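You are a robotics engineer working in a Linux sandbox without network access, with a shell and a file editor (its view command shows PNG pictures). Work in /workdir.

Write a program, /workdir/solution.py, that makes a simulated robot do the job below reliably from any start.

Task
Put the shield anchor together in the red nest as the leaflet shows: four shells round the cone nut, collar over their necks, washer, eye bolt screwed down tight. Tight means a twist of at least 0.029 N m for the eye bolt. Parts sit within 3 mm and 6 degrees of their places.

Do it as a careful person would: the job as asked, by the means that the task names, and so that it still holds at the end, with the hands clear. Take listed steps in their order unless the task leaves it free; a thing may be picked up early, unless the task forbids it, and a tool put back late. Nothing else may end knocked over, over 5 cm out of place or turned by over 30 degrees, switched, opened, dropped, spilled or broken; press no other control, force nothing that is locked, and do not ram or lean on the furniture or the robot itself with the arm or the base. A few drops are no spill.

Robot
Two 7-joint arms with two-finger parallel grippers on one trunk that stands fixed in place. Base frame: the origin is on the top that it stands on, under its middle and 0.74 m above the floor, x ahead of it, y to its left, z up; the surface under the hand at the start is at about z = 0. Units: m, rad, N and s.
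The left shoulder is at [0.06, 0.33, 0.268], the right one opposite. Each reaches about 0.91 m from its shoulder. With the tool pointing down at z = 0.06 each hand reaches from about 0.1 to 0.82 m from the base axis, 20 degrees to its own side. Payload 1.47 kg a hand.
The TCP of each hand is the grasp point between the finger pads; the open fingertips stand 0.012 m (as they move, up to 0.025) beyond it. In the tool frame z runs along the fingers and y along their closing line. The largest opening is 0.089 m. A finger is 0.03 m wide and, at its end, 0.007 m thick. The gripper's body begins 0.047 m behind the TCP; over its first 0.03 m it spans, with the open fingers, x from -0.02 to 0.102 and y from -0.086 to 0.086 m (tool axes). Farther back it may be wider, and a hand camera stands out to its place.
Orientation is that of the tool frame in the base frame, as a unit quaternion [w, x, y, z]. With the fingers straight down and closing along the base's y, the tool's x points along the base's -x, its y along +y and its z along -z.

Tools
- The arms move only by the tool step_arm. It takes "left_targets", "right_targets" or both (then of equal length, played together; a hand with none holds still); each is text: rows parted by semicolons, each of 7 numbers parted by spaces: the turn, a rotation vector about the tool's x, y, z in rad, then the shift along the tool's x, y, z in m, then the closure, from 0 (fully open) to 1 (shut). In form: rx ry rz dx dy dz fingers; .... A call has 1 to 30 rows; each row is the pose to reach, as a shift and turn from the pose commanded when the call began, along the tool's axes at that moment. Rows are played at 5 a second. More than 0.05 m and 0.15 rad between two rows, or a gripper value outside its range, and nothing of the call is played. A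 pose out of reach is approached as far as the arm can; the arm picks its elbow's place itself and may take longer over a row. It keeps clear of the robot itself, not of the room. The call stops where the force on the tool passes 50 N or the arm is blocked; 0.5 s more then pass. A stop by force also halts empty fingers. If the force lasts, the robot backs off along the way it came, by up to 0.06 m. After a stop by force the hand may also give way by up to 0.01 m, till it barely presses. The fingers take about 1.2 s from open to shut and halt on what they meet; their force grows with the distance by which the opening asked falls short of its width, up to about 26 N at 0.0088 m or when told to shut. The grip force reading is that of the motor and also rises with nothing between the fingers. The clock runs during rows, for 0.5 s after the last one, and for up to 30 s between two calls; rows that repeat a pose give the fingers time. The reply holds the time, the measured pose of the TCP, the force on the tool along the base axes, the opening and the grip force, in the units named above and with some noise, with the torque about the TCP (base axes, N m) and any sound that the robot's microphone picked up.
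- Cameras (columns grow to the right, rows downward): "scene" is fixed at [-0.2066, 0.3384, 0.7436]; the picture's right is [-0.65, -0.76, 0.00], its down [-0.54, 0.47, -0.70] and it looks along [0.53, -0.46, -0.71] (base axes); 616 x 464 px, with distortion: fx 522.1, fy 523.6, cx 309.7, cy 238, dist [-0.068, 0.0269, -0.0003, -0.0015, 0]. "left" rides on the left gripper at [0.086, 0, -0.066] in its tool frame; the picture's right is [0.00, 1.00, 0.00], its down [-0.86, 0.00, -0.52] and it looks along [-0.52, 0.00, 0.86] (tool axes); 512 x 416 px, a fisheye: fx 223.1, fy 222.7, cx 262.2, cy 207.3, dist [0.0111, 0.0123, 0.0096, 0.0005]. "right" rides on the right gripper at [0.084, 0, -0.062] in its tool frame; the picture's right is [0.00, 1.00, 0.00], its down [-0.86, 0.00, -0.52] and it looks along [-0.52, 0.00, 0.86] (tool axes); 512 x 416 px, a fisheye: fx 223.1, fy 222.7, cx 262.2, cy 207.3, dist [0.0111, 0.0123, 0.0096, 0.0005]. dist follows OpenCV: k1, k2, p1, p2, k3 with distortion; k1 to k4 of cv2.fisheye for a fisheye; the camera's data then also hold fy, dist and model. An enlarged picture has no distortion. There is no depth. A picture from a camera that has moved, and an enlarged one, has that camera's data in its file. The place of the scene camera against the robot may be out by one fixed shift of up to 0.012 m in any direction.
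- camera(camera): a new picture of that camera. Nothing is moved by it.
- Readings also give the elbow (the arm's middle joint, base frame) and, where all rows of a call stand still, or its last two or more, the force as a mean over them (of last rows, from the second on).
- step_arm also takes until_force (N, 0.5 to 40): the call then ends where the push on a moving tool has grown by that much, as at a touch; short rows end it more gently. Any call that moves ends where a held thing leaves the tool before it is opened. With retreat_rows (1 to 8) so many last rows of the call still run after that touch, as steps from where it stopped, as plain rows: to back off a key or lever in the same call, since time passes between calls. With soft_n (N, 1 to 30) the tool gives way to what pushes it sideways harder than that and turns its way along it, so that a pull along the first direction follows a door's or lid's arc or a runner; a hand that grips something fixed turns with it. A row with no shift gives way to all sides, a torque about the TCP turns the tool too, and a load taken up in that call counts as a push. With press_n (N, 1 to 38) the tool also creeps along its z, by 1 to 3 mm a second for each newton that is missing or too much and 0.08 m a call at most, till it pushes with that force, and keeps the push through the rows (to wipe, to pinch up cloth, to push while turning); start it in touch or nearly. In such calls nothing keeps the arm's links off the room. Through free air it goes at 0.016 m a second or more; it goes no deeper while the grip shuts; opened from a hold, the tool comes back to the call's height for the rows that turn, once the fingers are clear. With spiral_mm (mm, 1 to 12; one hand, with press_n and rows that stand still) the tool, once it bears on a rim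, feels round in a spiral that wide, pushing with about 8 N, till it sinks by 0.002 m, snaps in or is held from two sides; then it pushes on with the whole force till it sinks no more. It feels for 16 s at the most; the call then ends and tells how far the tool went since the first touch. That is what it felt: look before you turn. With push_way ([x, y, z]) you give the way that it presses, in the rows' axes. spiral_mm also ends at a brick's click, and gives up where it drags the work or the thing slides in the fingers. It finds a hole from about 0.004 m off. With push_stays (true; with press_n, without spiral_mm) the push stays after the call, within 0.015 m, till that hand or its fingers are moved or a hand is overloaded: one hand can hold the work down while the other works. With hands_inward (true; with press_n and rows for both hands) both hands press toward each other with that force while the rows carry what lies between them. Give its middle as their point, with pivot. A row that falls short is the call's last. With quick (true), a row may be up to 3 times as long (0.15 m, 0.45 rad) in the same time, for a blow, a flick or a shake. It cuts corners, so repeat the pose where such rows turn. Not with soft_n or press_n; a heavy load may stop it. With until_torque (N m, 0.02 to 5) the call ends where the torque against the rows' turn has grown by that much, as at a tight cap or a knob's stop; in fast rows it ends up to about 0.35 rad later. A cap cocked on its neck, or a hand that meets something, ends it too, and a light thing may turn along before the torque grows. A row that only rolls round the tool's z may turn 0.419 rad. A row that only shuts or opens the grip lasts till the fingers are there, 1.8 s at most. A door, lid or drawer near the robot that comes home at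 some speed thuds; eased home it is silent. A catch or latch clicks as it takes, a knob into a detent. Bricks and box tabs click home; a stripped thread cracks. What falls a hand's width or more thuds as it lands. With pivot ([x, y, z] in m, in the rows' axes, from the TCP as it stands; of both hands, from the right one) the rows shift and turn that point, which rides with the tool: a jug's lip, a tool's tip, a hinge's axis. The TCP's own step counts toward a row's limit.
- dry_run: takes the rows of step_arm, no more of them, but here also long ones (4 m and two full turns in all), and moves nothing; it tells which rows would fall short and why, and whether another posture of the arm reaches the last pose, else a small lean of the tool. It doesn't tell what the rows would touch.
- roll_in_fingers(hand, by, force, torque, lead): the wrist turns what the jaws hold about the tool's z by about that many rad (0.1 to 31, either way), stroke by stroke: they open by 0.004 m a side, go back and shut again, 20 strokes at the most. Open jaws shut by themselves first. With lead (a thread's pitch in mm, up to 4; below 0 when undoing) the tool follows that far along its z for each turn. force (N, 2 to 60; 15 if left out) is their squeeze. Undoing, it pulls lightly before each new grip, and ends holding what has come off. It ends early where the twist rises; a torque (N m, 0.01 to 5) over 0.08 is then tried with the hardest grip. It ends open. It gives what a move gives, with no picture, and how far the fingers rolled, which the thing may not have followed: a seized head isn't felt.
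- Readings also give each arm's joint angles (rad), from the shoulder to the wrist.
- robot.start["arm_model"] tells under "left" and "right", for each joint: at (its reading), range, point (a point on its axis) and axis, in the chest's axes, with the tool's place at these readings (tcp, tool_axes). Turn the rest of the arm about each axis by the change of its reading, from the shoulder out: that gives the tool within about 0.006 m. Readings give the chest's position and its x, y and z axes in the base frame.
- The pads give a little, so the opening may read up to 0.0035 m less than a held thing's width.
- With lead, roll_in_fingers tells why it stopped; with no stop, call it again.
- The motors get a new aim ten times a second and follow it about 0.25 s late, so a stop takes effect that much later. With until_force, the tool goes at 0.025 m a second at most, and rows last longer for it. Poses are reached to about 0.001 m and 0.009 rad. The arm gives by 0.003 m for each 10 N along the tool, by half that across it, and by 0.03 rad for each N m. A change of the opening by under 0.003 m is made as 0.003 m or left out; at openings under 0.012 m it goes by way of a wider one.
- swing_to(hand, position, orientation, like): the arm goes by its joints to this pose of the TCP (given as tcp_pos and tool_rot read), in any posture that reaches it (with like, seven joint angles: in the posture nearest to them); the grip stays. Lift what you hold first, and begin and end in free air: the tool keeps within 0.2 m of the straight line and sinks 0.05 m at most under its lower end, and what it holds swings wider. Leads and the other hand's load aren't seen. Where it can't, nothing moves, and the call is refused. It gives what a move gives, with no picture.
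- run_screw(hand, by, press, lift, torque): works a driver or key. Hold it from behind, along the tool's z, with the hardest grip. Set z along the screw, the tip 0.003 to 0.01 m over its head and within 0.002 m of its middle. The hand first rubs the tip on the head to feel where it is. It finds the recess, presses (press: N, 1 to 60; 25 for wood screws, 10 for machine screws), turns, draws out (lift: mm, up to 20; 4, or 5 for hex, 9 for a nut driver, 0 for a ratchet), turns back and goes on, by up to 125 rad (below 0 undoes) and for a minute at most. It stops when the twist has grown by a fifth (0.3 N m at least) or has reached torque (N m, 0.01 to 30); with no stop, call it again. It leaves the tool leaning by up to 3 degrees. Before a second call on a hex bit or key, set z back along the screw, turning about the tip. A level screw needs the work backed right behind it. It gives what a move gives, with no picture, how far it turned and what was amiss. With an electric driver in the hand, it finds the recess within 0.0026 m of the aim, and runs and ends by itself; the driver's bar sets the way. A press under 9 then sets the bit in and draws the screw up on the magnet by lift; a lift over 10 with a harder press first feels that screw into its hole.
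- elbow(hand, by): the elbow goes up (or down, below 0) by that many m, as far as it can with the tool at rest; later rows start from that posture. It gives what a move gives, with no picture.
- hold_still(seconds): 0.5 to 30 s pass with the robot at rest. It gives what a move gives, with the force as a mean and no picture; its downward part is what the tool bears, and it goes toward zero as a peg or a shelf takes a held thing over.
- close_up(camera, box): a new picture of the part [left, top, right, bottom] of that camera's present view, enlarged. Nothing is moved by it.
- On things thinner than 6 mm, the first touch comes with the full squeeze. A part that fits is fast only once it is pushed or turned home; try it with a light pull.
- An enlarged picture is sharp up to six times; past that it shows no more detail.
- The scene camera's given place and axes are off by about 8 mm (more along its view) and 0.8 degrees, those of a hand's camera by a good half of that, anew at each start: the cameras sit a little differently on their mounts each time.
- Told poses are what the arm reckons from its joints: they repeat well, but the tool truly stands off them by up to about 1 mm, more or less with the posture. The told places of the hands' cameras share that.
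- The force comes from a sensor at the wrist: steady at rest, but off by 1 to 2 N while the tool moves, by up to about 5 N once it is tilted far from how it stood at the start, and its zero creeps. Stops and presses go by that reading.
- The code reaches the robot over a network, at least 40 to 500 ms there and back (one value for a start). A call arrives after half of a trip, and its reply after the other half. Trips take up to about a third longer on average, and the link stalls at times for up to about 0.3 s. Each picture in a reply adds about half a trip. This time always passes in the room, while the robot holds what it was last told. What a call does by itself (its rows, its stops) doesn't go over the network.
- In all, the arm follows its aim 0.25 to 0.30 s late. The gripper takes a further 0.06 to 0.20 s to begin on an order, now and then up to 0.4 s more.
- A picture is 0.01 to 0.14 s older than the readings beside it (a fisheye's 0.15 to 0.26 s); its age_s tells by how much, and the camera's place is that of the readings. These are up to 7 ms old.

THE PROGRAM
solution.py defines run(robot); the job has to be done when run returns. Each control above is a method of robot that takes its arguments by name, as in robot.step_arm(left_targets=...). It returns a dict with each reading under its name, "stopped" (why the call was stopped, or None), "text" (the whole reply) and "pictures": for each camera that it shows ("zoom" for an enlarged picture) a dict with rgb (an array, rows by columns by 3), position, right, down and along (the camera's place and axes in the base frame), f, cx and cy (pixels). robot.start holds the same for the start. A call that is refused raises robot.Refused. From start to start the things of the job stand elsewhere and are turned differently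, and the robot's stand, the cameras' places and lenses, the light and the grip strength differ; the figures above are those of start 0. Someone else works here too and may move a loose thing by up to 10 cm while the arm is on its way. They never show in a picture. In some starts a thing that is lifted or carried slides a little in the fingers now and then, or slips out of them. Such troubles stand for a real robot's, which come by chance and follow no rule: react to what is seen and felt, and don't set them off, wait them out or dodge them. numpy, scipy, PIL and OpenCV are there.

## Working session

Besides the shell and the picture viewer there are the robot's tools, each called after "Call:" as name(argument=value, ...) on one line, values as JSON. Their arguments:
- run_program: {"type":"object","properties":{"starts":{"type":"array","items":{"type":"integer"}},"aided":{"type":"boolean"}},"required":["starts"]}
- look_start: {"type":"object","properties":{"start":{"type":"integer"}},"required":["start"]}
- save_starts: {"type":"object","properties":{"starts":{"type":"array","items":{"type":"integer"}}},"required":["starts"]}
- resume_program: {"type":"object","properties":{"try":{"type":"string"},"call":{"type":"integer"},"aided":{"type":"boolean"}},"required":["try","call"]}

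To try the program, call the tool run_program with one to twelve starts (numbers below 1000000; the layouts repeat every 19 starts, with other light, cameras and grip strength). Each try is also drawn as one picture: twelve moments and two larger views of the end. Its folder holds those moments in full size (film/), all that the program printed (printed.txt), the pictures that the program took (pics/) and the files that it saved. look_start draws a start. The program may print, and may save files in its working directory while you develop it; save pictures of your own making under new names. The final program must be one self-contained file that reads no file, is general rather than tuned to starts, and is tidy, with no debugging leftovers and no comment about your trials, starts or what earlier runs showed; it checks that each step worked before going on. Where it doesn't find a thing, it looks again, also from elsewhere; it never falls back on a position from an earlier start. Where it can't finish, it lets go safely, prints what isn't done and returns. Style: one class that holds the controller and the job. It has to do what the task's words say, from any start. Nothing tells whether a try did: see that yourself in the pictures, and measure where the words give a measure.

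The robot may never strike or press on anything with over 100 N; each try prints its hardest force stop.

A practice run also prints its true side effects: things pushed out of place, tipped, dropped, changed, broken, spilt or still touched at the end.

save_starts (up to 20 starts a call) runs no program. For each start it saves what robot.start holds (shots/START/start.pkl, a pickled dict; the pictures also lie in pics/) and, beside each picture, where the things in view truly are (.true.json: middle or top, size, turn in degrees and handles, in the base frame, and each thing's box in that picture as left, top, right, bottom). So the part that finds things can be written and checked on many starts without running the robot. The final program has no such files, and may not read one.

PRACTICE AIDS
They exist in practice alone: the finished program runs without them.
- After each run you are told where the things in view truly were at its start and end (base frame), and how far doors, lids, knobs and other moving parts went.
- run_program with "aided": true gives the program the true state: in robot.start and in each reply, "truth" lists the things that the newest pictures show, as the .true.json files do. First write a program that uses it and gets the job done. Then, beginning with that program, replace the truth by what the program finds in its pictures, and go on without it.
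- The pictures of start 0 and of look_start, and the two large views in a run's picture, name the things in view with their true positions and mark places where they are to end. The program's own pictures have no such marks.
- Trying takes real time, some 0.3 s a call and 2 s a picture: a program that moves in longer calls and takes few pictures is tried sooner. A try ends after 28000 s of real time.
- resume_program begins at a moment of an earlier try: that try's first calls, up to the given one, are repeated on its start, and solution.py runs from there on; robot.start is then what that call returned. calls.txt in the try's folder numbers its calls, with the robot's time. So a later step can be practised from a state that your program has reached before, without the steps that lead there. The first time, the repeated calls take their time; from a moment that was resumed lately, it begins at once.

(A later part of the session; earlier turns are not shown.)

```bash
cd /workdir && sed -n 1,340p src/p5_job.py
```

```text
# ----------------------------------------------------------------------------- the job

class AnchorFitter:
    """Drives the hands, keeps track of the things and puts the anchor together.

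    A step that does not come out as it should raises RuntimeError, and the job goes on
    from whatever the hands then hold and the cameras see.
    """

    def __init__(self, robot):
        self.robot = robot
        self.hands = [Record(name=name, side=side, foot=np.array([60.0, 330 * side, 0]), opening=OPEN,
                             load=None, held_width=0, calibrated=False) for name, side in (('left', 1), ('right', -1))]
        self.hands[0].other, self.hands[1].other = self.hands[::-1]
        self.read(robot.start)
        for hand in self.hands:
            hand.arm = arm_of(robot.start['arm_model'][hand.name], robot.start['chest position'])
            hand.lens = robot.start['pictures'][hand.name]
            hand.mount = hand.told_mount = inverse(hand.pose) @ camera_pose(hand.lens)
        self.trunk = [thing('mast', MAST, frame()), thing('foot of the mast', MAST_FOOT, frame()),
                      *[thing('foot of an arm', ARM_FOOT, frame(hand.foot)) for hand in self.hands]]
        self.leaflet, self.nest = thing('leaflet', LEAFLET), thing('nest', NEST)
        self.bolt_holder, self.shell_holder = thing('bolt holder', BOLT_HOLDER), thing('shell holder', SHELL_HOLDER)
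        self.fixtures = [self.leaflet, self.nest, self.bolt_holder, self.shell_holder]
        self.shells = [thing(f'shell {number}', SHELL) for number in (1, 2, 3, 4)]
        for shell, facing in zip(self.shells, (0, PI, PI / 2, -PI / 2)):
            shell.facing = facing
        self.nut, self.collar = thing('cone nut', NUT), thing('collar', COLLAR)
        self.washer, self.bolt = thing('washer', WASHER), thing('eye bolt', BOLT)
        self.parts = [self.nut, *self.shells, self.collar, self.washer, self.bolt]
        for part in self.parts:
            part.seated = False
        self.chosen, self.failed = [], []

    def known(self, *without):
        """The things whose places are known."""
        return [item for item in self.trunk + self.fixtures + self.parts
                if item.pose is not None and not any(item is other for other in without)]

    def stack(self):
        return [part for part in self.parts if part.seated]

    def holder(self, part):
        return next((hand for hand in self.hands if hand.load is part), None)

    # ---- moving

    def read(self, reply):
        for hand in self.hands:
            w, x, y, z = reply[f'{hand.name}_tool_rot']
            hand.pose = frame(1000 * np.array(reply[f'{hand.name}_tcp_pos']), Rotation.from_quat([x, y, z, w]).as_rotvec())
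            hand.width = 1000 * reply[f'{hand.name}_gripper_width']
            hand.shape = hand_shape(round(hand.width))
            hand.joints = np.array(reply[f'{hand.name}_joint angles'])
            hand.force, hand.torque = np.array(reply[f'{hand.name}_wrist_force']), np.array(reply[f'{hand.name}_ft_torque'])
            if hand.load:
                hand.load.pose = hand.pose @ hand.hold

    @staticmethod
    def rows(hand, poses):
        moves = inverse(hand.pose) @ np.array(poses)
        turns = turn_of(moves)
        for before, turn in zip(turns, turns[1:]):
            if norm(turn - before) > PI:                          # past half a turn: keep counting up
                turn -= 2 * PI * unit(turn)
        table = np.c_[turns, moves[:, :3, 3] / 1000, np.full(len(moves), 1 - hand.opening / OPEN)]
        return {f'{hand.name}_targets': ';'.join(' '.join(f'{value:.5f}' for value in row) for row in table)}

    def play(self, hand, poses, **options):
        """Moves the hand through the poses, and tells whether a limit in the options ended that early."""
        for first in range(0, len(poses), 20):
            reply = self.robot.step_arm(**self.rows(hand, poses[first:first + 20]), **options)
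            self.read(reply)
            for each in self.hands:
                if each.load and each.width < each.held_width - 3:
                    lost, each.load = each.load, None
                    raise RuntimeError(f'the {lost.name} slipped out of the {each.name} hand')
            if reply['stopped'] and not options:
                raise RuntimeError(f'the {hand.name} arm was stopped: {reply["stopped"]}')
            if reply['stopped']:
                return True
        return False

    def set_fingers(self, hand, opening):
        if abs(hand.opening - opening) > 1:
            hand.opening = opening
            self.play(hand, [hand.pose] * 2)

    def settle(self, hand, goal, point=(0, 0, 24)):
        """Goes straight to the goal, and makes up for what this point of the tool falls short by."""
        for _ in range(3):
            if norm(carry(goal, point) - carry(hand.pose, point)) < 0.25 and apart(goal, hand.pose) < 1.5:
                break
            self.play(hand, straight(hand.pose, goal, 15) + [goal])

    def feel(self, hand, goal, step, force=4):
        """Goes straight towards the goal, and tells whether it touched something on the way."""
        return self.play(hand, straight(hand.pose, goal, step), until_force=force)

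    def bodies(self, hand, opening):
        """The hand and its load, in the tool frame."""
        if hand.load:
            return [Record(shape=hand.shape, pose=frame()), Record(shape=hand.load.shape, pose=hand.hold)]
        return [Record(shape=hand_shape(round(opening)), pose=frame())]

    def route(self, hand, goal, opening):
        """The clearest way to the goal: up, across and down."""
        bodies, obstacles = self.bodies(hand, opening), [*self.known(hand.load), hand.other]
        points, ways = surface(bodies), []
        if apart(hand.pose, goal) < 25:
            return straight(hand.pose, goal)
        for height in (125, 170, 225, 280):
            start, end = (raised(pose, max(0, height - carry(pose, points)[:, 2].min())) for pose in (hand.pose, goal))
            across = sweep(hand, start, end)
            gap = clearance(bodies, across, obstacles)
            ways.append((min(gap, 22) - height / 100, straight(hand.pose, start) + across + straight(end, goal, 30)))
            if gap >= 22:
                break
        merit, way = max(ways, key=lambda way: way[0])
        return way if merit > 2 else None

    def travel(self, hand, goal, opening=OPEN):
        way = self.route(hand, goal, opening)
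        if way is None:
            raise RuntimeError(f'there is no clear way for the {hand.name} hand')
        if apart(hand.pose, goal) > 3:
            hand.opening = hand.opening if hand.load else opening
            self.play(hand, way + [goal])
        if not hand.load:
            self.set_fingers(hand, opening)
        if apart(hand.pose, goal) > 15:
            raise RuntimeError(f'the {hand.name} hand fell short of its goal')

    def park(self, *hands):
        for hand in hands:
            self.travel(hand, parked(hand))
            if norm(hand.joints - HOME) > 0.3:
                self.swing_home(hand)

    def swing_home(self, hand):
        """Parks a hand that is in free air, by its joints, so that the elbow ends tucked in."""
        goal = parked(hand)
        turn = np.roll(Rotation.from_matrix(goal[:3, :3]).as_quat(), 1)
        try:
            self.read(self.robot.swing_to(hand=hand.name, position=list(goal[:3, 3] / 1000),
                                          orientation=list(turn), like=list(HOME)))
        except self.robot.Refused as refusal:
            print(f'The {hand.name} arm keeps its posture: {refusal}')

    def choose(self, plans, obstacles):
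        """The cheapest plan whose poses are clear of the obstacles and within the arm's reach."""
        for plan in plans:
            plan.gap = plan.swing = None
            plan.cost += 0.2 * min(1, apart(plan.hand.pose, plan.poses[0]) / 40)
            plan.cost += sum(0.5 * max(0, 1 - apart(tried.poses[-1], plan.poses[-1]) / 60)
                             for tried in self.failed if tried.hand is plan.hand)
        refusals = 0
        while refusals < 10:
            plan = min(plans, key=lambda plan: plan.cost)
            if plan.cost > 12:
                break
            if plan.gap is None:
                plan.gap = clearance(self.bodies(plan.hand, plan.opening), plan.poses, obstacles)
                plan.cost += 5 / max(plan.gap + 0.3, 0.01) - 0.15
            elif plan.swing is None:
                plan.swing = elbow_swing(plan.hand, sweep(plan.hand, plan.hand.pose, plan.poses[0]) + plan.poses)
                plan.cost += np.clip((plan.swing - ELBOW_ROOM) / 20, 0, 2.8) ** 2
            elif self.reaches(plan):
                self.chosen.append(plan)
                return plan
            else:
                refusals += 1
                for other in plans:
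                    if other.hand is plan.hand:
                        other.cost += 1 / max(apart(other.poses[-1], plan.poses[-1]) / 20, 0.01) ** 2
        raise RuntimeError('no hand has a clear way there')

    def reaches(self, plan):
        way = self.route(plan.hand, plan.poses[0], plan.opening)
        if way is None:
            return False
        way = way[:-1][::len(way) // 14 + 1] + [plan.poses[0], plan.poses[-1]]
        return 'fall short' not in self.robot.dry_run(**self.rows(plan.hand, way))['text']

    # ---- looking

    def look(self, hand, centre=None, radius=None, drift=0.01):
        """A list of one view from the hand's camera: all it sees, or the part round a centre if that shows."""
        if centre is None:
            picture = self.robot.camera(camera=hand.name)['pictures'][hand.name]
        else:
            camera, size = hand.pose @ hand.mount, np.array(hand.lens['rgb'].shape[1::-1])
            pixel = project(hand.lens, camera, centre)
            if norm(pixel - size / 2) > 235 or not 10 < pixel[1] < 0.8 * size[1]:
                return []
            half = hand.lens['f'] * radius / norm(centre - camera[:3, 3])
            box = np.clip(np.round([*(pixel - half), *(pixel + half)]), 0, [*size, *size])
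            picture = self.robot.close_up(camera=hand.name, box=[int(side) for side in box])['pictures']['zoom']
        return [Record(image=features(picture['rgb']), lens=picture, drift=drift, fields={},
                       camera=camera_pose(picture) @ inverse(hand.told_mount) @ hand.mount,
                       hands=[Record(shape=each.shape, pose=each.pose) for each in self.hands])]

    def calibrate(self, hand):
        """Finds how the camera truly sits on the hand, from where it shows the open fingers."""
        wide = self.look(hand)
        close = [view for y in (-46, 46) for view in self.look(hand, carry(hand.pose, (0, y, -5)), 30)]
        for view in wide + close:
            view.camera, view.hands = hand.told_mount, []
        fingers = Record(shape=finger_outline(), kind=Record(size=60), pose=frame(),
                         axes=frame((0, 0, -10), turn_of(hand.told_mount)), slack=np.array([3.5, 3.5, 7, 0.008, 0.008, 0.008]))
        align(fingers, wide)
        fit([fingers], wide, (2, 1.5, 1))
        fit([fingers], close, (1.5, 1, 0.6, 0.4, 0.3))
        if fingers.match > 0.75:
            hand.mount, hand.calibrated = inverse(fingers.pose) @ hand.told_mount, True

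    def survey(self, wanted):
        """Finds afresh all that is loose, and looks again from elsewhere while a part is missing."""
        self.park(*self.hands)
        loose = self.fixtures + [part for part in self.parts if not part.seated]
        for shift, height in ((0, 310), (-60, 270), (30, 340)):
            wide = []
            for x, y, heading in ((300, 170, -2.5), (280, 410, PI / 2), (290, 170, 0)):
                for hand in self.hands:
                    self.travel(hand, downward((x + shift, y * hand.side, height), heading * hand.side))
                    if not hand.calibrated:
                        self.calibrate(hand)
                wide += [view for hand in self.hands if hand.calibrated for view in self.look(hand, drift=0.7)]
            while loose:
                item = loose.pop()
                item.pose = item.pose if item is self.nest else None
            if all(hand.calibrated for hand in self.hands) and self.find_fixtures(wide):
                self.find_in_holders()
                self.find_on_table(wide)
                if all(part.pose is not None for part in self.parts):
                    break
        if wanted.pose is None:
            raise RuntimeError(f'the {wanted.name} is not to be seen')

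    def close_ups(self, centre, radius):
        return [view for hand in self.hands for view in self.look(hand, centre, radius, 1.5)]

    def find_fixtures(self, wide):
        for item in self.fixtures:
            if item.pose is None:
                near, step = 280 if item is self.leaflet else 50, item.kind.step
                cells = grid(np.arange(near, 620, step), np.arange(-420, 460, step))
                found = search(item.kind, cells, wide, wide, self.known())
                item.pose = found.pose if found.match > 0.42 else None
            if item is self.nest and item.pose is not None:
                refine(item, self.close_ups(middle(item), 70), self.known(item))
        return self.leaflet.pose is not None and self.nest.pose is not None

    def missing(self, sort):
        return next((part for part in self.parts if part.kind is sort and part.pose is None), None)

    def find_in_holders(self):
        for holder, sort, slots in ((self.shell_holder, SHELL, SHELL_SLOTS), (self.bolt_holder, WASHER, [WASHER_PEG])):
            if holder.pose is None or not self.missing(sort):
                continue
            views = self.close_ups(middle(holder) + (0, 0, 25), 100)
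            fit([loosened(holder, 2, 0.002, 0.03, 0.2)], views, (3, 2, 1.5), self.known(holder))
            for slot in slots:
                found = loosened(thing('', sort, holder.pose @ slot), 1, 0.01, 0.05, 0.05)
                fit([found], views, (2.5, 1.5, 1), self.known())
                if found.match > 0.5 and self.missing(sort):
                    self.missing(sort).pose = found.pose

    def find_on_table(self, wide):
        """Tries each missing part on each patch of brass, and believes the best fits first."""
        fits, taken = [], set()
        for cells in brass_patches(wide, self.known()):
            views = self.close_ups(np.r_[cells.mean(0), 10], norm(np.ptp(cells, axis=0)) / 2 + 15)
            for sort in filter(self.missing, (BOLT, SHELL, NUT, WASHER, COLLAR) if views else ()):
                item = search(sort, cells, wide, views, self.known())
                if item.match > 0.42:
                    item.cells = set(map(tuple, cells[distance_to([item], np.insert(cells, 2, 10, 1), 20) < 15]))
                    item.merit += 0.5 * len(item.cells) / len(cells)
                    fits.append(item)
        for item in sorted(fits, key=lambda item: -item.merit):
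            if item.merit > 1.4 and self.missing(item.kind) and len(item.cells & taken) < len(item.cells) / 2:
                self.missing(item.kind).pose = item.pose
                taken |= item.cells

    def locate(self, hand, part, slack):
        """Measures the part, and what lies right beside it, as this hand sees them."""
        giver = self.holder(part)
        views = self.look(hand, middle(part), part.kind.size + 12)
        if part.kind is SHELL or giver:
            views += self.look(hand, carry(part.pose, part.kind.top[0]), 30)
        if giver:
            views += self.look(giver, middle(part), part.kind.size + 12, 2)
        beside = [loosened(item, 1.5, 0.002, 0.02, 0.3) for item in self.fixtures[1:]
                  if item.pose is not None and distance_to([item], surface([part]), 20).min() < 20]
        found = loosened(Record(**vars(part)), slack, slack / (50 if giver else 150), slack / 60, slack if giver else 0.05)
        track(found, beside, views, self.known(part, *beside))
        if found.match < 0.42:
            raise RuntimeError(f'the {part.name} is not where it was')
        part.pose = found.pose
        if giver:
            giver.hold = inverse(giver.pose) @ part.pose

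    # ---- taking hold

    def grip_plans(self, part, end, hands):
        width, plans = getattr(part.kind, end)[2], []
        points = hand_shape(round(width)).surface
        for grip, doubt in grips(part, end):
            goal = part.pose @ grip
            goal = backed(goal, max(0, 0.7 - carry(goal, points)[:, 2].min()))
            hover = backed(goal, max(45, (145 - goal[2, 3]) / max(-goal[2, 2], 0.8)))
            for hand in hands:
                cost = strain(hand, goal) + doubt
                if part.kind is SHELL and end == 'top':
                    cost += strain(hand, self.seat(part, part.facing) @ grip)
                plans += [Record(hand=hand, grip=inverse(part.pose) @ goal, width=width, opening=max(12.5, width + spare),
                                 poses=[hover, *straight(hover, goal, 16)], cost=cost + extra)
                          for spare, extra in ((15, 0), (8, 0.6))]
        return plans

    def take(self, part, end, hands):
        """Looks at the part from close by and shuts one of the hands on that end of it."""
        giver, plan = self.holder(part), None
        self.park(*hands)
        for _ in range(4):
            earlier, plan = plan, self.choose(self.grip_plans(part, end, hands), self.known(part) + [giver] * bool(giver))
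            hand = plan.hand
            if earlier and earlier.hand is hand and apart(hand.pose, plan.poses[0]) < 25:
                break
            if not giver:
                self.park(hand.other)
            self.travel(hand, plan.poses[0], plan.opening)
            self.locate(hand, part, 3)
        self.set_fingers(hand, plan.opening)
        self.settle(hand, plan.poses[0])
        if self.feel(hand, backed(plan.poses[-1], 12), 5) or self.feel(hand, backed(plan.poses[-1], 2), 2.5):
            raise RuntimeError(f'the fingers met something on the way to the {part.name}')
        self.locate(hand, part, 1.5)
        goal = part.pose @ plan.grip
        goal[:3, :3] = plan.poses[-1][:3, :3]
```

```bash
cd /workdir && sed -n 340,680p src/p5_job.py
```

```text
        goal[:3, :3] = plan.poses[-1][:3, :3]
        self.settle(hand, backed(goal, 2))
        if self.feel(hand, goal, 1):
            self.settle(hand, backed(hand.pose, 0.5))
        self.set_fingers(hand, 0)
        if abs(hand.width - plan.width) > 2.5:
            self.set_fingers(hand, plan.opening)
            raise RuntimeError(f'the fingers did not shut on the {part.name}')
        if giver:
            self.release(giver, 110)
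        hand.load, hand.end, hand.held_width, hand.hold = part, end, hand.width, inverse(plan.grip)
        part.seated = False
        if not giver:
            if self.feel(hand, backed(hand.pose, 35), 5, 15):
                hand.load = None
                raise RuntimeError(f'the {part.name} is caught on something')
            self.play(hand, straight(hand.pose, plan.poses[0], 25))

    def release(self, hand, retreat):
        hand.load = None
        if not hand.opening:
            self.set_fingers(hand, max(12.5, hand.width + 8, hand.held_width + 8))
        self.play(hand, straight(hand.pose, backed(hand.pose, 12), 6) + straight(backed(hand.pose, 12), backed(hand.pose, retreat), 25))

    def pick_up(self, part):
        if part.pose is None:
            self.survey(part)
        upright = part.pose[2, 2]
        end = 'top' if upright > 0.7 else 'bottom' if upright < -0.7 and hasattr(part.kind, 'bottom') else 'side'
        self.take(part, end, self.hands)

    def hand_over(self, part):
        """One hand holds the part out level across the table, and the other takes it by the top."""
        giver, plans = self.holder(part), []
        self.park(giver.other)
        for x, y, z, heading in grid((270, 320, 370), (-50, 10, 70, 130), (200, 250, 300), (1.45, 1.7, 1.95)):
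            spot = np.array([x, y * giver.side, z])
            pose = frame(spot, (0, 0, -giver.side * heading)) @ frame(turn=(0, -PI / 2, 0)) @ downward((0, 0, 0), 0)
            tops = list(grips(part, 'top'))[::1 + 11 * part.kind.round]
            taking = min(stretch(giver.other, pose @ giver.hold @ grip) for grip, _ in tops)
            over_nest = max(0, 1 - norm(spot[:2] - self.nest.pose[:2, 3]) / 100)
            plans.append(Record(hand=giver, opening=0, poses=[pose, backed(pose, 110)],
                                cost=3 * stretch(giver, pose) + taking + over_nest + z / 300))
        self.travel(giver, self.choose(plans, self.known(part)).poses[0])
        self.take(part, 'top', [giver.other])
        self.park(giver)

    # ---- putting in

    def seat(self, part, spin):
        """The pose in which the part belongs in the nest, turned by the spin."""
        return frame(self.nest.pose[:3, 3] + (0, 0, part.kind.seat), (0, 0, heading_of(self.nest.pose[:, 0]) + spin))

    def entry(self, part, spin):
        """The pose from which the part goes down: centred on whatever it has to go over or into."""
        pose = raised(self.seat(part, spin), part.kind.entry)
        under = self.shells if part is self.collar else [self.collar] if part is self.washer else [self.washer] * (part is self.bolt)
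        if under:
            pose[:2, 3] = np.mean([carry(item.pose, item.kind.top[0])[:2] for item in under], 0)
        return pose

    def watch(self, hand, part):
        """Puts the hand where its camera has the part's seat in view from the side."""
        plans, focus = [], np.r_[self.nest.pose[:2, 3], 60 if part is self.nut else 110]
        for heading, distance in grid(hand.side * np.radians([60, 75, 90, 105, 120]), (215, 260)):
            pose = downward(focus + distance * np.array([np.cos(heading), np.sin(heading), 0.75]), heading)
            plans.append(Record(hand=hand, opening=OPEN, poses=[pose], cost=strain(hand, pose) + distance / 200))
        self.travel(hand, self.choose(plans, [*self.known(), hand.other]).poses[0])

    def sight(self, hand, part, axes, slack):
        """Measures the part together with the nest and what is in it, from both hands."""
        top = carry(part.pose, part.kind.top[0])
        spots = [(np.r_[self.nest.pose[:2, 3], 35], 50)]
        if part.kind is not NUT:
            spots.append((np.r_[self.nest.pose[:2, 3], 125], 38))
        if part is self.bolt:
            spots.append((top - (0, 0, 45), 55))
        views = [view for centre, radius in spots for view in self.look(hand, centre, radius)]
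        views += self.look(hand.other, (spots[0][0] + top) / 2, norm(top - spots[0][0]) / 2 + 45, 1.5)
        below = [item for item in self.stack() if item is not part]
        others = self.known(part, self.nest, *below)
        for reaches, slackness in (((3, 2, 1.2), 1.5), ((1.2, 0.8, 0.6), 0.5)):
            before = self.nest.pose
            views = fit([loosened(self.nest, slackness, 0.001, 0.01, 0.1)], views, reaches, self.known(self.nest))
            for item in below:
                item.pose = self.nest.pose @ inverse(before) @ item.pose
        part.axes, part.slack = axes, np.array(slack)
        beside = [loosened(item, 0.5, 0.015, 0.03, 0.3, frame(item.pose[:3, 3])) for item in below]
        track(part, [loosened(self.nest, 0.3, 0.001, 0.003), *beside], views, others)

    def put_in(self, part):
        hand, sort = self.holder(part), part.kind
        aside = frame((14 * (sort is SHELL), 0, 0))
        plans = []
        for spin in [part.facing] if sort is SHELL else SPINS[::6] + WIND_UP if sort is BOLT else SPINS:
            poses = [raised(self.entry(part, spin) @ aside, 18), raised(self.seat(part, spin), sort.release)]
            poses = [pose @ inverse(hand.hold) for pose in poses]
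            plans.append(Record(hand=hand, opening=0, poses=poses, spin=spin,
                                cost=strain(hand, poses[1]) - 0.25 * hand.side * poses[1][1, 0]))
        self.park(hand.other)
        plan = self.choose(plans, self.known(part, self.nest, *self.stack()))
        self.travel(hand, plan.poses[0])
        self.watch(hand.other, part)
        for _ in range(3):
            self.sight(hand, part, hand.pose @ frame((0, 0, 15)), (2, 0.4, 2.5, 0.01, 0.06, 0.03))
            if part.match < 0.4:
                raise RuntimeError(f'the {part.name} is not to be seen in the fingers')
            hand.hold = inverse(hand.pose) @ part.pose
            tool = inverse(hand.hold)
            entry, foot = self.entry(part, plan.spin), carry(hand.hold, (0, 0, sort.shape.low[2]))
            self.settle(hand, entry @ aside @ tool, foot)
            if sort is SHELL:
                self.feel(hand, entry @ tool, 1.5, 3)
                self.settle(hand, entry @ tool, foot)
            home = raised(self.seat(part, plan.spin), sort.release - 2 * (sort is not SHELL))
            if part is self.washer:
                home[:2, 3] = entry[:2, 3]
            self.feel(hand, home @ tool, 2, 8)
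            if part.pose[2, 3] - self.seat(part, 0)[2, 3] < sort.release + 2:
                break
            self.play(hand, straight(hand.pose, entry @ tool, 8) + straight(entry @ tool, raised(entry @ aside, 18) @ tool, 8))
        else:
            raise RuntimeError(f'the {part.name} does not go in')
        self.release(hand, 45)
        self.check_seated(hand, part, 0.4)
        if not part.seated:
            raise RuntimeError(f'the {part.name} does not sit right')

    def check_seated(self, hand, part, least_match):
        spin = part.facing if part.kind is SHELL else heading_of((inverse(self.nest.pose) @ part.pose)[:, 0])
        seat = raised(self.seat(part, spin), part.kind.release * (part is self.bolt))
        part.pose = seat.copy()
        self.sight(hand, part, frame(seat[:3, 3]), (1, 1, 3, 0.015, 0.015, 0.04))
        offset = norm(middle(part) - carry(seat, part.kind.middle))
        part.seated = part.match > least_match and offset < 2.5 and part.pose[2, 2] > np.cos(0.08)

    def install(self, part):
        if part.seated:
            return
        if not self.holder(part):
            self.pick_up(part)
        if self.holder(part).end != 'top':
            self.hand_over(part)
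        self.put_in(part)

    # ---- screwing

    def eye_grip(self, hand):
        """The upright grip on the eye that leaves the wrist most room to turn it clockwise."""
        centre = self.bolt.pose[:3, 3] + (0, 0, 35 + fingertip(BOLT.top[2]))
        azimuth = heading_of(centre - hand.foot)
        twist = STROKE[0] - (STROKE[0] + azimuth - heading_of(self.bolt.pose[:, 0])) % PI
        return downward(centre, azimuth + twist)

    def reach_eye(self):
        """Brings the better placed hand down round the eye, open wide enough to roll past it."""
        plans = []
        self.park(*self.hands)
        for hand in self.hands:
            grip = self.eye_grip(hand)
            first = grip @ frame(turn=(0, 0, polar(hand, grip)[3] - STROKE[0]))
            poses = [backed(grip, 55), *helix(first, STROKE[0] - STROKE[1], 0, 0.3), grip]
            plans.append(Record(hand=hand, opening=WIDE, poses=poses, cost=stretch(hand, grip)))
        plan = self.choose(plans, self.known(*self.stack()))
        self.travel(plan.hand, plan.poses[0], WIDE)
        self.bolt_gap(plan.hand)
        if self.feel(plan.hand, plan.poses[-1], 5):
            raise RuntimeError('the fingers met something on the way to the eye')
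        return plan.hand

    def bolt_gap(self, hand):
        """Measures how far the bolt still stands over its seat."""
        self.sight(hand, self.bolt, frame(self.bolt.pose[:3, 3]), (1, 1, 3, 0.015, 0.015, 0.05))
        if self.bolt.match < 0.4:
            raise RuntimeError('the eye bolt is not to be seen in the nest')
        return self.bolt.pose[2, 3] - self.seat(self.bolt, 0)[2, 3]

    @staticmethod
    def roll_to(hand, twist):
        return helix(hand.pose, polar(hand, hand.pose)[3] - twist, 0, 0.4)

    def turn_eye(self, hand, angle, pitch=0, press=0):
        """Turns the eye clockwise, stroke by stroke, and tells the twist felt at the end of the last."""
        while angle > 0:
            grip = self.eye_grip(hand)
            start = polar(hand, grip)[3]
            stroke = min(angle, start - STROKE[1])
            angle -= stroke
            self.play(hand, self.roll_to(hand, start) + [grip])
            self.set_fingers(hand, 0)
            if abs(hand.width - BOLT.top[2]) > 2.5:
                raise RuntimeError('the fingers did not shut on the eye')
            if press:
                self.play(hand, [hand.pose] * 5 + helix(hand.pose, stroke, pitch, 0.15), press_n=press)
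            else:
                self.play(hand, helix(hand.pose, stroke, pitch, 0.25))
            torque = hand.torque[2]
            self.set_fingers(hand, WIDE)
            height = max(self.bolt.pose[2, 3] - pitch * stroke / (2 * PI), self.seat(self.bolt, 0)[2, 3])
            self.bolt.pose = frame((*self.bolt.pose[:2, 3], height), (0, 0, heading_of(grip[:, 0]) - stroke))
        return torque - hand.torque[2]

    def run_in(self, hand):
        gap = self.bolt_gap(hand)
        while gap > 0.7:
            self.turn_eye(hand, 2 * PI * min(gap + 0.5, 6.5) / PITCH, PITCH)
            gap, before = self.bolt_gap(hand), gap
            if gap > max(0.7, before - 0.3):
                raise RuntimeError('the eye bolt does not go down as it is turned')

    def tighten(self, hand):
        """The anchor turns freely in the nest, so the hand presses it down to turn against its friction."""
        twists = []
        for press in (12, 12, 12, 12, 15, 15, 18, 18):
            twists.append(self.turn_eye(hand, 0.45, press=press))
            if len(twists) >= 3 and np.median(twists[-3:]) > 2 * TIGHT:
                return
        raise RuntimeError('the eye bolt does not come tight')

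    def seam_turn(self, hand):
        """Rolls the camera round the anchor, and tells how far anticlockwise of the nest's corners the seams are."""
        seams = 0
        for twist in np.array([-3, -1, 1, 3]) * PI / 4:
            self.play(hand, self.roll_to(hand, twist))
            sleeve = loosened(thing('sleeve', SLEEVE, frame(self.nest.pose[:3, 3])), 2, 0.01, 0.001, 0.1)
            views = fit([sleeve], self.look(hand, middle(sleeve), 40), (2.5, 1.5, 0.8), [self.nest, self.bolt])
            seams += sum(seam_direction(sleeve, view) for view in views)
        if abs(seams) < 1.2:
            raise RuntimeError('the seams between the shells are not to be seen')
        return wrap(np.angle(seams) / 4 - heading_of(self.nest.pose[:, 0]) - PI / 4, PI / 2)

    def square(self, hand):
        """Turns the tight anchor on until its seams and its eye stand as the leaflet shows them."""
        for _ in range(5):
            turn = self.seam_turn(hand)
            eye = heading_of(self.bolt.pose[:, 0]) - heading_of(self.nest.pose[:, 1])
            if abs(wrap(eye - turn, PI)) > 1:
                turn += PI / 2
            if abs(turn) < 0.025:
                return
            self.turn_eye(hand, turn % PI - 0.01)
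        raise RuntimeError('the anchor does not come square to the nest')

    def screw_down(self, bolt):
        hand = self.reach_eye()
        self.run_in(hand)
        self.tighten(hand)
        self.square(hand)
        if self.bolt_gap(hand) > 1:
            raise RuntimeError(f'the {bolt.name} stands over its seat')
        self.release(hand, 60)

    # ---- the whole job

    def put_down(self, hand):
        """Sets the hand's load down on a free spot of the table."""
        plans, points = [], surface(self.bodies(hand, 0))
        for x, y in grid(np.arange(150, 451, 50), np.arange(-300, 301, 50)):
            pose = downward((x, y, 0), heading_of((x, y) - hand.foot[:2]))
            pose = raised(pose, -carry(pose, points)[:, 2].min())
            plans.append(Record(hand=hand, opening=0, poses=[raised(pose, 130), raised(pose, 60), pose], cost=strain(hand, pose)))
        self.park(hand.other)
        plan = self.choose(plans, self.known(hand.load))
        self.travel(hand, plan.poses[0])
        self.feel(hand, raised(plan.poses[-1], -3), 4)
        self.release(hand, 60)

    def draw_back(self):
        """Takes empty hands away from whatever they were at."""
        for hand in self.hands:
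            if not hand.load and hand.opening < OPEN:
                self.release(hand, np.clip(260 - hand.pose[2, 3], 60, 110))

    def recover(self, part, start_afresh):
        """Clears the hands after a trouble, and forgets where the part is unless it shows in the nest."""
        self.draw_back()
        if self.holder(part) and start_afresh:
            self.put_down(self.holder(part))
        if self.holder(part) or part.seated or self.nest.pose is None:
            return
        last_seen, part.pose = part.pose, None
        if last_seen is None or norm(last_seen[:2, 3] - self.nest.pose[:2, 3]) < 35:
            self.park(*self.hands)
            for hand in self.hands:
                self.watch(hand, part)
            part.pose = frame() if last_seen is None else last_seen
            self.check_seated(self.hands[0], part, 0.65)
            if part.match <= 0.65:
                part.pose = None

    def persist(self, step, part):
        self.failed = []
        for attempt in range(8):
            self.chosen = []
            try:
                if attempt:
                    self.recover(part, attempt % 3 == 0)
                return step(part)
            except (RuntimeError, self.robot.Refused) as trouble:
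                print(f'Trying again, since {trouble}.')
                self.failed += self.chosen
        raise RuntimeError(f'the {part.name} gives trouble again and again')

    def clear_hands(self):
        self.draw_back()
        for hand in self.hands:
            if hand.load:
                self.put_down(hand)
        self.park(*self.hands)

    def run(self):
        steps = [(self.install, part, f'put in the {part.name}') for part in self.parts]
        steps.append((self.screw_down, self.bolt, 'screw the eye bolt down tight'))
        try:
            for hand in self.hands:
                self.play(hand, straight(hand.pose, raised(hand.pose, max(0, 320 - hand.pose[2, 3]))))
            for hand in self.hands:
                self.swing_home(hand)
            while steps:
                self.persist(*steps[0][:2])
                steps.pop(0)
            print('The shield anchor is together and its eye bolt is tight.')
        except (RuntimeError, self.robot.Refused) as trouble:
            print(f'Stopped, since {trouble}. Not done:', ', '.join(words for _, _, words in steps))
        try:
            self.clear_hands()
        except (RuntimeError, self.robot.Refused) as trouble:
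            print(f'The hands are not clear, since {trouble}.')


def run(robot):
    AnchorFitter(robot).run()
```

```bash
cd /workdir && cat dev/tail.py; cat dev/hooks_plain.py; echo ------; cat dev/hooks_drop.py; ls dev; cat dev/rp.py; cat st.py; cat ed.py
```

```text
# ===== development only =====
import os, sys, time, pickle, traceback
sys.path.insert(0,'/workdir')
np.set_printoptions(precision=1,suppress=True,linewidth=200)
_LOG=[None]; _T=[0]; _N=[0]; _TRUTH={}; _CALLS=[0]
def log(*a):
    if _LOG[0] is None: _LOG[0]=open('log.txt','w',buffering=1)
    print('%5.0f #%d'%(_T[0],_CALLS[0]),*a,file=_LOG[0])
def deg(T): return np.r_[T[:3,3],np.degrees(turn_of(T))]
def brief(t):
    if t.pose is None: return 'None'
    z=t.pose[:3,2]; return '%s tilt(%.1f %.1f %+d) hd%.0f m%.2f/%d'%(t.pose[:3,3],*np.degrees(np.arcsin(z[:2])),round(z[2]),np.degrees(heading_of(t.pose[:,0] if abs(z[2])>.7 else z)),t.match,getattr(t,'seen',0))
class Proxy:
    def __init__(s,robot): s._r=robot; s.start=robot.start; s.Refused=robot.Refused; s._f=open('replay.pkl','wb'); s._dump('start',{},robot.start)
    def _dump(s,name,kw,r):
        r=dict(r)
        if r.get('pictures'): r['pictures']={k:dict(p,rgb=cv2.imencode('.png',np.ascontiguousarray(p['rgb']))[1]) for k,p in r['pictures'].items()}
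        pickle.dump((name,kw,r),s._f); s._f.flush()
    def __getattr__(s,name):
        def call(**kw):
            _CALLS[0]+=1
            try: r=getattr(s._r,name)(**kw)
            except s.Refused as e: log('REFUSED',name,e); raise
            s._dump(name,kw,r); _T[0]=r.get('t',_T[0])
            if name=='dry_run' and 'fall short' in r['text']: log('   dry:',r['text'][:170])
            elif r.get('stopped'): log('   stop:',str(r['stopped'])[:120])
            for k,v in r.items():
                if 'sound' in k or 'heard' in k: log('   SOUND',k,v)
            return r
        return call
def draw(view,things,others=()):
    im=np.ascontiguousarray((255*(view.lens['rgb'][:,:,::-1]/255.)**.75).astype(np.uint8))
    for i,t in enumerate(things):
        e=visible_edges(t,view,[*[o for o in things if o is not t],*others,*view.hands])
        if len(e):
            for u in edge_pixels(view,e,t.pose)[1]: cv2.circle(im,(int(u[0]*16),int(u[1]*16)),14,[(0,255,0),(255,255,0),(255,0,255)][min(i,1+i%2)],-1,cv2.LINE_AA,4)
    return im
_last=[None]; _fit=fit
def fit(things,views,reaches,others=()):
    r=_fit(things,views,reaches,others); _last[0]=(things,r or views,others); return r
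def snap(tag,what=None):
    from mont import montage
    things,views,others=what or _last[0]; _N[0]+=1; os.makedirs('dbg',exist_ok=True)
    if views: montage([draw(v,things,others) for v in views],'dbg/%03d_%s.jpg'%(_N[0],tag.replace(' ','')),min(len(views),4),(512,512))
    return '[%d]'%_N[0]
def wrapm(name,after=None,before=None):
    f=getattr(AnchorFitter,name)
    def g(s,*a,**k):
        if before: before(s,*a,**k)
        try: r=f(s,*a,**k)
        except RuntimeError as e:
            if not getattr(e,'told',0): log('TROUBLE in',name,':',e,snap('trouble') if name in('locate',) else ''); e.told=1
            raise
        if after: after(s,r,*a,**k)
        return r
    setattr(AnchorFitter,name,g)
_search=search
def search(sort,cells,wide,close,others):
    r=_search(sort,cells,wide,close,others); n=[k for k,v in globals().items() if v is sort][0]
    if r.match>.3 and close is not wide: log('   search',n,brief(r),'M%.2f'%r.merit,snap('s'+n,([r],close,others)) if r.match>.45 else '')
    return r
def _sv(s,r,*a):
    for t in s.fixtures+s.parts: log('  ',t.name,brief(t))
wrapm('survey',_sv,lambda s,w:log('survey for',w.name))
wrapm('calibrate',lambda s,r,h:log('  cal',h.name,'%.2f'%_last[0][0][0].match,deg(inverse(h.told_mount)@h.mount)))
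wrapm('locate',lambda s,r,h,p,k:log('  locate',p.name,brief(_last[0][0][0]),snap('loc'+p.name)))
wrapm('choose',lambda s,r,*a:log('  plan',r.hand.name,'cost %.2f gap %.1f elbow %.0f open %.0f'%(r.cost,r.gap,r.swing,r.opening),'polar',polar(r.hand,r.poses[-1])*(1,57.3,1,57.3,57.3,57.3)))
def _si(s,r,h,p,axes,slack):
    log('  sight',p.name,brief(p),'nest',brief(s.nest),('slid %s'%deg(inverse(h.hold)@inverse(h.pose)@p.pose) if h.load else ''),snap('sight'+p.name))
    log('      tops',*['%s/%.2f'%(carry(t.pose,t.kind.top[0])-s.nest.pose[:3,3],t.match) for t in s.stack() if t is not p])
wrapm('sight',_si)
wrapm('feel',lambda s,r,h,g,*a:r and log('  touched; to go',g[:3,3]-h.pose[:3,3],'tcp z %.1f'%h.pose[2,3]))
wrapm('take',lambda s,r,p,e,hs:log('  took',p.name,e,s.holder(p).name,'w%.1f'%s.holder(p).held_width))
wrapm('release',None,lambda s,h,r:log('  release',h.name,brief(h.load) if h.load else '','F',h.force))
wrapm('install',None,lambda s,p:log('INSTALL',p.name))
wrapm('turn_eye',lambda s,r,h,a,*k,**kw:log('  turned %.0f'%np.degrees(a),k,kw,'twist',r,'F',h.force))
wrapm('bolt_gap',lambda s,r,h:log('  GAP %.2f'%r))
wrapm('seam_turn',lambda s,r,h:log('  SEAMS %.1f'%np.degrees(r),snap('seam')))
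wrapm('recover',None,lambda s,p,a:log('RECOVER',p.name,a))
wrapm('put_down',None,lambda s,h:log('PUT DOWN'))
_sd=seam_direction
def seam_direction(s,v):
    z=_sd(s,v); log('      seam %.1f %.2f'%(np.degrees(np.angle(z))/4%90,abs(z))); return z
for _n in ('travel','put_in','hand_over','check_seated','play','screw_down'): wrapm(_n)
exec(open('/workdir/dev/hooks.py').read())
def run(robot):
    t0=time.time()
    try: main(Proxy(robot))
    except Exception: log(traceback.format_exc()); print(traceback.format_exc()[-600:])
    print('t=%.0f real=%.0f cpu=%.0f'%(_T[0],time.time()-t0,time.process_time()))
def main(robot):
    a=AnchorFitter(robot)
    def save(s,*k): pickle.dump({t.name:t.pose for t in a.fixtures+a.parts}|{h.name:h.mount for h in a.hands}|{h.name+'told':h.told_mount for h in a.hands}|{h.name+'lens':h.lens for h in a.hands},open('state%d.pkl'%_CALLS[0],'wb'))
    wrapm('persist',None,save); a.run()
------
def main(robot):
    a=AnchorFitter(robot)
    def save(s,*k): pickle.dump({t.name:t.pose for t in a.fixtures+a.parts}|{h.name:h.mount for h in a.hands}|{h.name+'told':h.told_mount for h in a.hands}|{h.name+'lens':h.lens for h in a.hands},open('state%d.pkl'%_CALLS[0],'wb'))
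    key=np.array(robot.start['left_tcp_pos']+robot.start['right_tcp_pos']); todo=[]
    for s,names in DROPS.items():
        r=pickle.load(open('/workdir/shots/%d/start.pkl'%s,'rb'))
        if norm(key-(r['left_tcp_pos']+r['right_tcp_pos']))<.005: todo=dict(names)
    def drop(s,part):
        if part.name in todo:
            h=s.holder(part); s.park(h.other); share=todo.pop(part.name)
            way=s.route(h,raised(s.entry(part,getattr(part,'facing',0)),18)@inverse(h.hold),0)
            d=np.array([norm(p[:2,3]-s.nest.pose[:2,3]) for p in way]); way=way[:np.argmax(d<share*d[0])+1]
            s.play(h,way); log('DROPPING',part.name,brief(part))
            s.set_fingers(h,h.width+14); s.set_fingers(h,0)
    wrapm('put_in',None,drop)
    wrapm('persist',None,save); a.run()
DROPS={3:{'shell 2':.6,'washer':.5},4:{'cone nut':.6,'collar':.6},7:{'shell 1':.9,'eye bolt':.9}}
__pycache__
base.py
cal_fing.py
cal_nest.py
chroma.py
collect.py
common.py
fit.py
hooks.py
hooks_drop.py
hooks_plain.py
jt.py
lib.py
m_fing.py
m_finger2.py
m_leaf.py
m_nest.py
m_nest2.py
m_paper.py
m_parts.py
m_pole.py
m_pole2.py
m_shell.py
m_top.py
nest.pkl
nest2.pkl
rp.py
showset.py
t_ik.py
t_ik2.py
t_ik3.py
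t_ik4.py
t_ik5.py
t_plan.py
t_seam.py
t_search.py
t_survey.py
t_touch.py
tail.py
import pickle,glob,cv2,sys
def replay(run):
    f=open(glob.glob('/workdir/runs/%s*'%run)[0]+'/replay.pkl','rb'); out=[]
    while True:
        try: out.append(pickle.load(f))
        except EOFError: return out
if __name__=='__main__':
    R=replay(sys.argv[1])
    for k in map(int,sys.argv[2:]):
        n,kw,r=R[k]; print(k,n,{a:b for a,b in kw.items() if 'targets' not in a},r['text'].replace('\n',' | ')[:900])
import sys,cv2,glob,numpy as np
# st.py run idx... : stack debug pictures into v/a.png
d=glob.glob('/workdir/runs/%s*'%sys.argv[1])[0]; tiles=[]
for k in sys.argv[2:]:
    im=cv2.imread(glob.glob('%s/dbg/%03d_*'%(d,int(k)))[0])
    tiles+=[im[r:r+512,c:c+512] for r in range(0,im.shape[0],512) for c in range(0,im.shape[1],512) if im[r:r+512,c:c+512].max()>30]
sys.path.insert(0,'/workdir'); from mont import montage
montage(tiles,'/workdir/v/a.png',min(len(tiles),4 if len(tiles)>6 or len(tiles)==4 else 3),(480,480))
def edit(p,*pairs):
    p='/workdir/'+p; s=open(p).read()
    for a,b in zip(pairs[::2],pairs[1::2]):
        assert s.count(a)==1,(s.count(a),a)
        s=s.replace(a,b)
    open(p,'w').write(s)
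def between(p,a,b,new):
    p='/workdir/'+p; s=open(p).read(); assert s.count(a)==1,(s.count(a),a); i=s.index(a); j=s.index(b,i+1) if b else len(s); open(p,'w').write(s[:i]+new+s[j:])
```

```bash
cd /workdir && cat dev/t_survey.py; tail -5 runs/025_start2/log.txt; cat runs/025_start2/printed.txt | tail -5; ls runs/025_start2
```

```text
import sys,pickle,glob,json,cv2,time,copy
sys.path.insert(0,'/workdir/dev')
from rp import replay
cv2.setNumThreads(1)
class Done(BaseException): pass
class Fake:
    class Refused(Exception): pass
    def __init__(s,R): s.R=R; s.k=0; s.start=s.dec(R[0][2])
    def dec(s,r):
        r=dict(r)
        if r.get('pictures'): r['pictures']={k:dict(p,rgb=cv2.imdecode(p['rgb'],1)) for k,p in r['pictures'].items()}
        return r
    def __getattr__(s,name):
        def call(**kw):
            s.k+=1
            if s.k>=len(s.R) or s.R[s.k][0]!=name: raise Done()
            return s.dec(s.R[s.k][2])
        return call
for run in sys.argv[1:]:
    src=open('/workdir/runs/%s/solution.py'%run).read().split('# ===== development only')[0]; G={}; exec(src,G); np=G['np']; norm=np.linalg.norm
    start=int(run.split('start')[1])%19
    T={t['name']:np.array(t['centre'][:2])*1000 for f in glob.glob('/workdir/shots/%d/pics/*.true.json'%start) for t in json.load(open(f))['things']}
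    rob=Fake(replay(run)); A=G['AnchorFitter']; orig=A.find_on_table; n=[0]
    nsurv=open('/workdir/runs/%s/log.txt'%run).read().count('survey for')
    out=[]
    def fot(s,wide):
        k=rob.k
        for cells in G['brass_patches'](wide,s.known()):
            views=s.close_ups(np.r_[cells.mean(0),10],norm(np.ptp(cells,axis=0))/2+15)
            if views:
                res=[]
                for nm in('BOLT','SHELL','NUT','WASHER','COLLAR'):
                    f=G['search'](G[nm],cells,wide,views,s.known())
                    if f.match>.35: res.append('%s m%.2f M%.2f n%d'%(nm,f.match,f.merit,f.seen))
                d={q[-4:]:norm(cells-T[q],axis=1).min() for q in('eye bolt','cone nut','shield collar') if q in T}
                print(run,'#%d'%k,[q for q in d if d[q]<8],cells.mean(0).round(),len(cells),'views',len(views),*res,sep=' | ',flush=True)
        rob.k=k; orig(s,wide)
        raise Done()
    A.find_on_table=fot
    try: A(rob).run()
    except Done: pass
   12 #4 INSTALL cone nut
   12 #4 survey for cone nut
   20 #9   cal left 0.91 [-0.9  1.6  2.4 -0.3  0.3  0.2]
   30 #14   cal right 0.95 [-4.  -3.   1.2  0.3 -0.1 -0.1]
calls.txt
film
film.png
log.txt
pics
printed.txt
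replay.pkl
solution.py
state4.pkl
```

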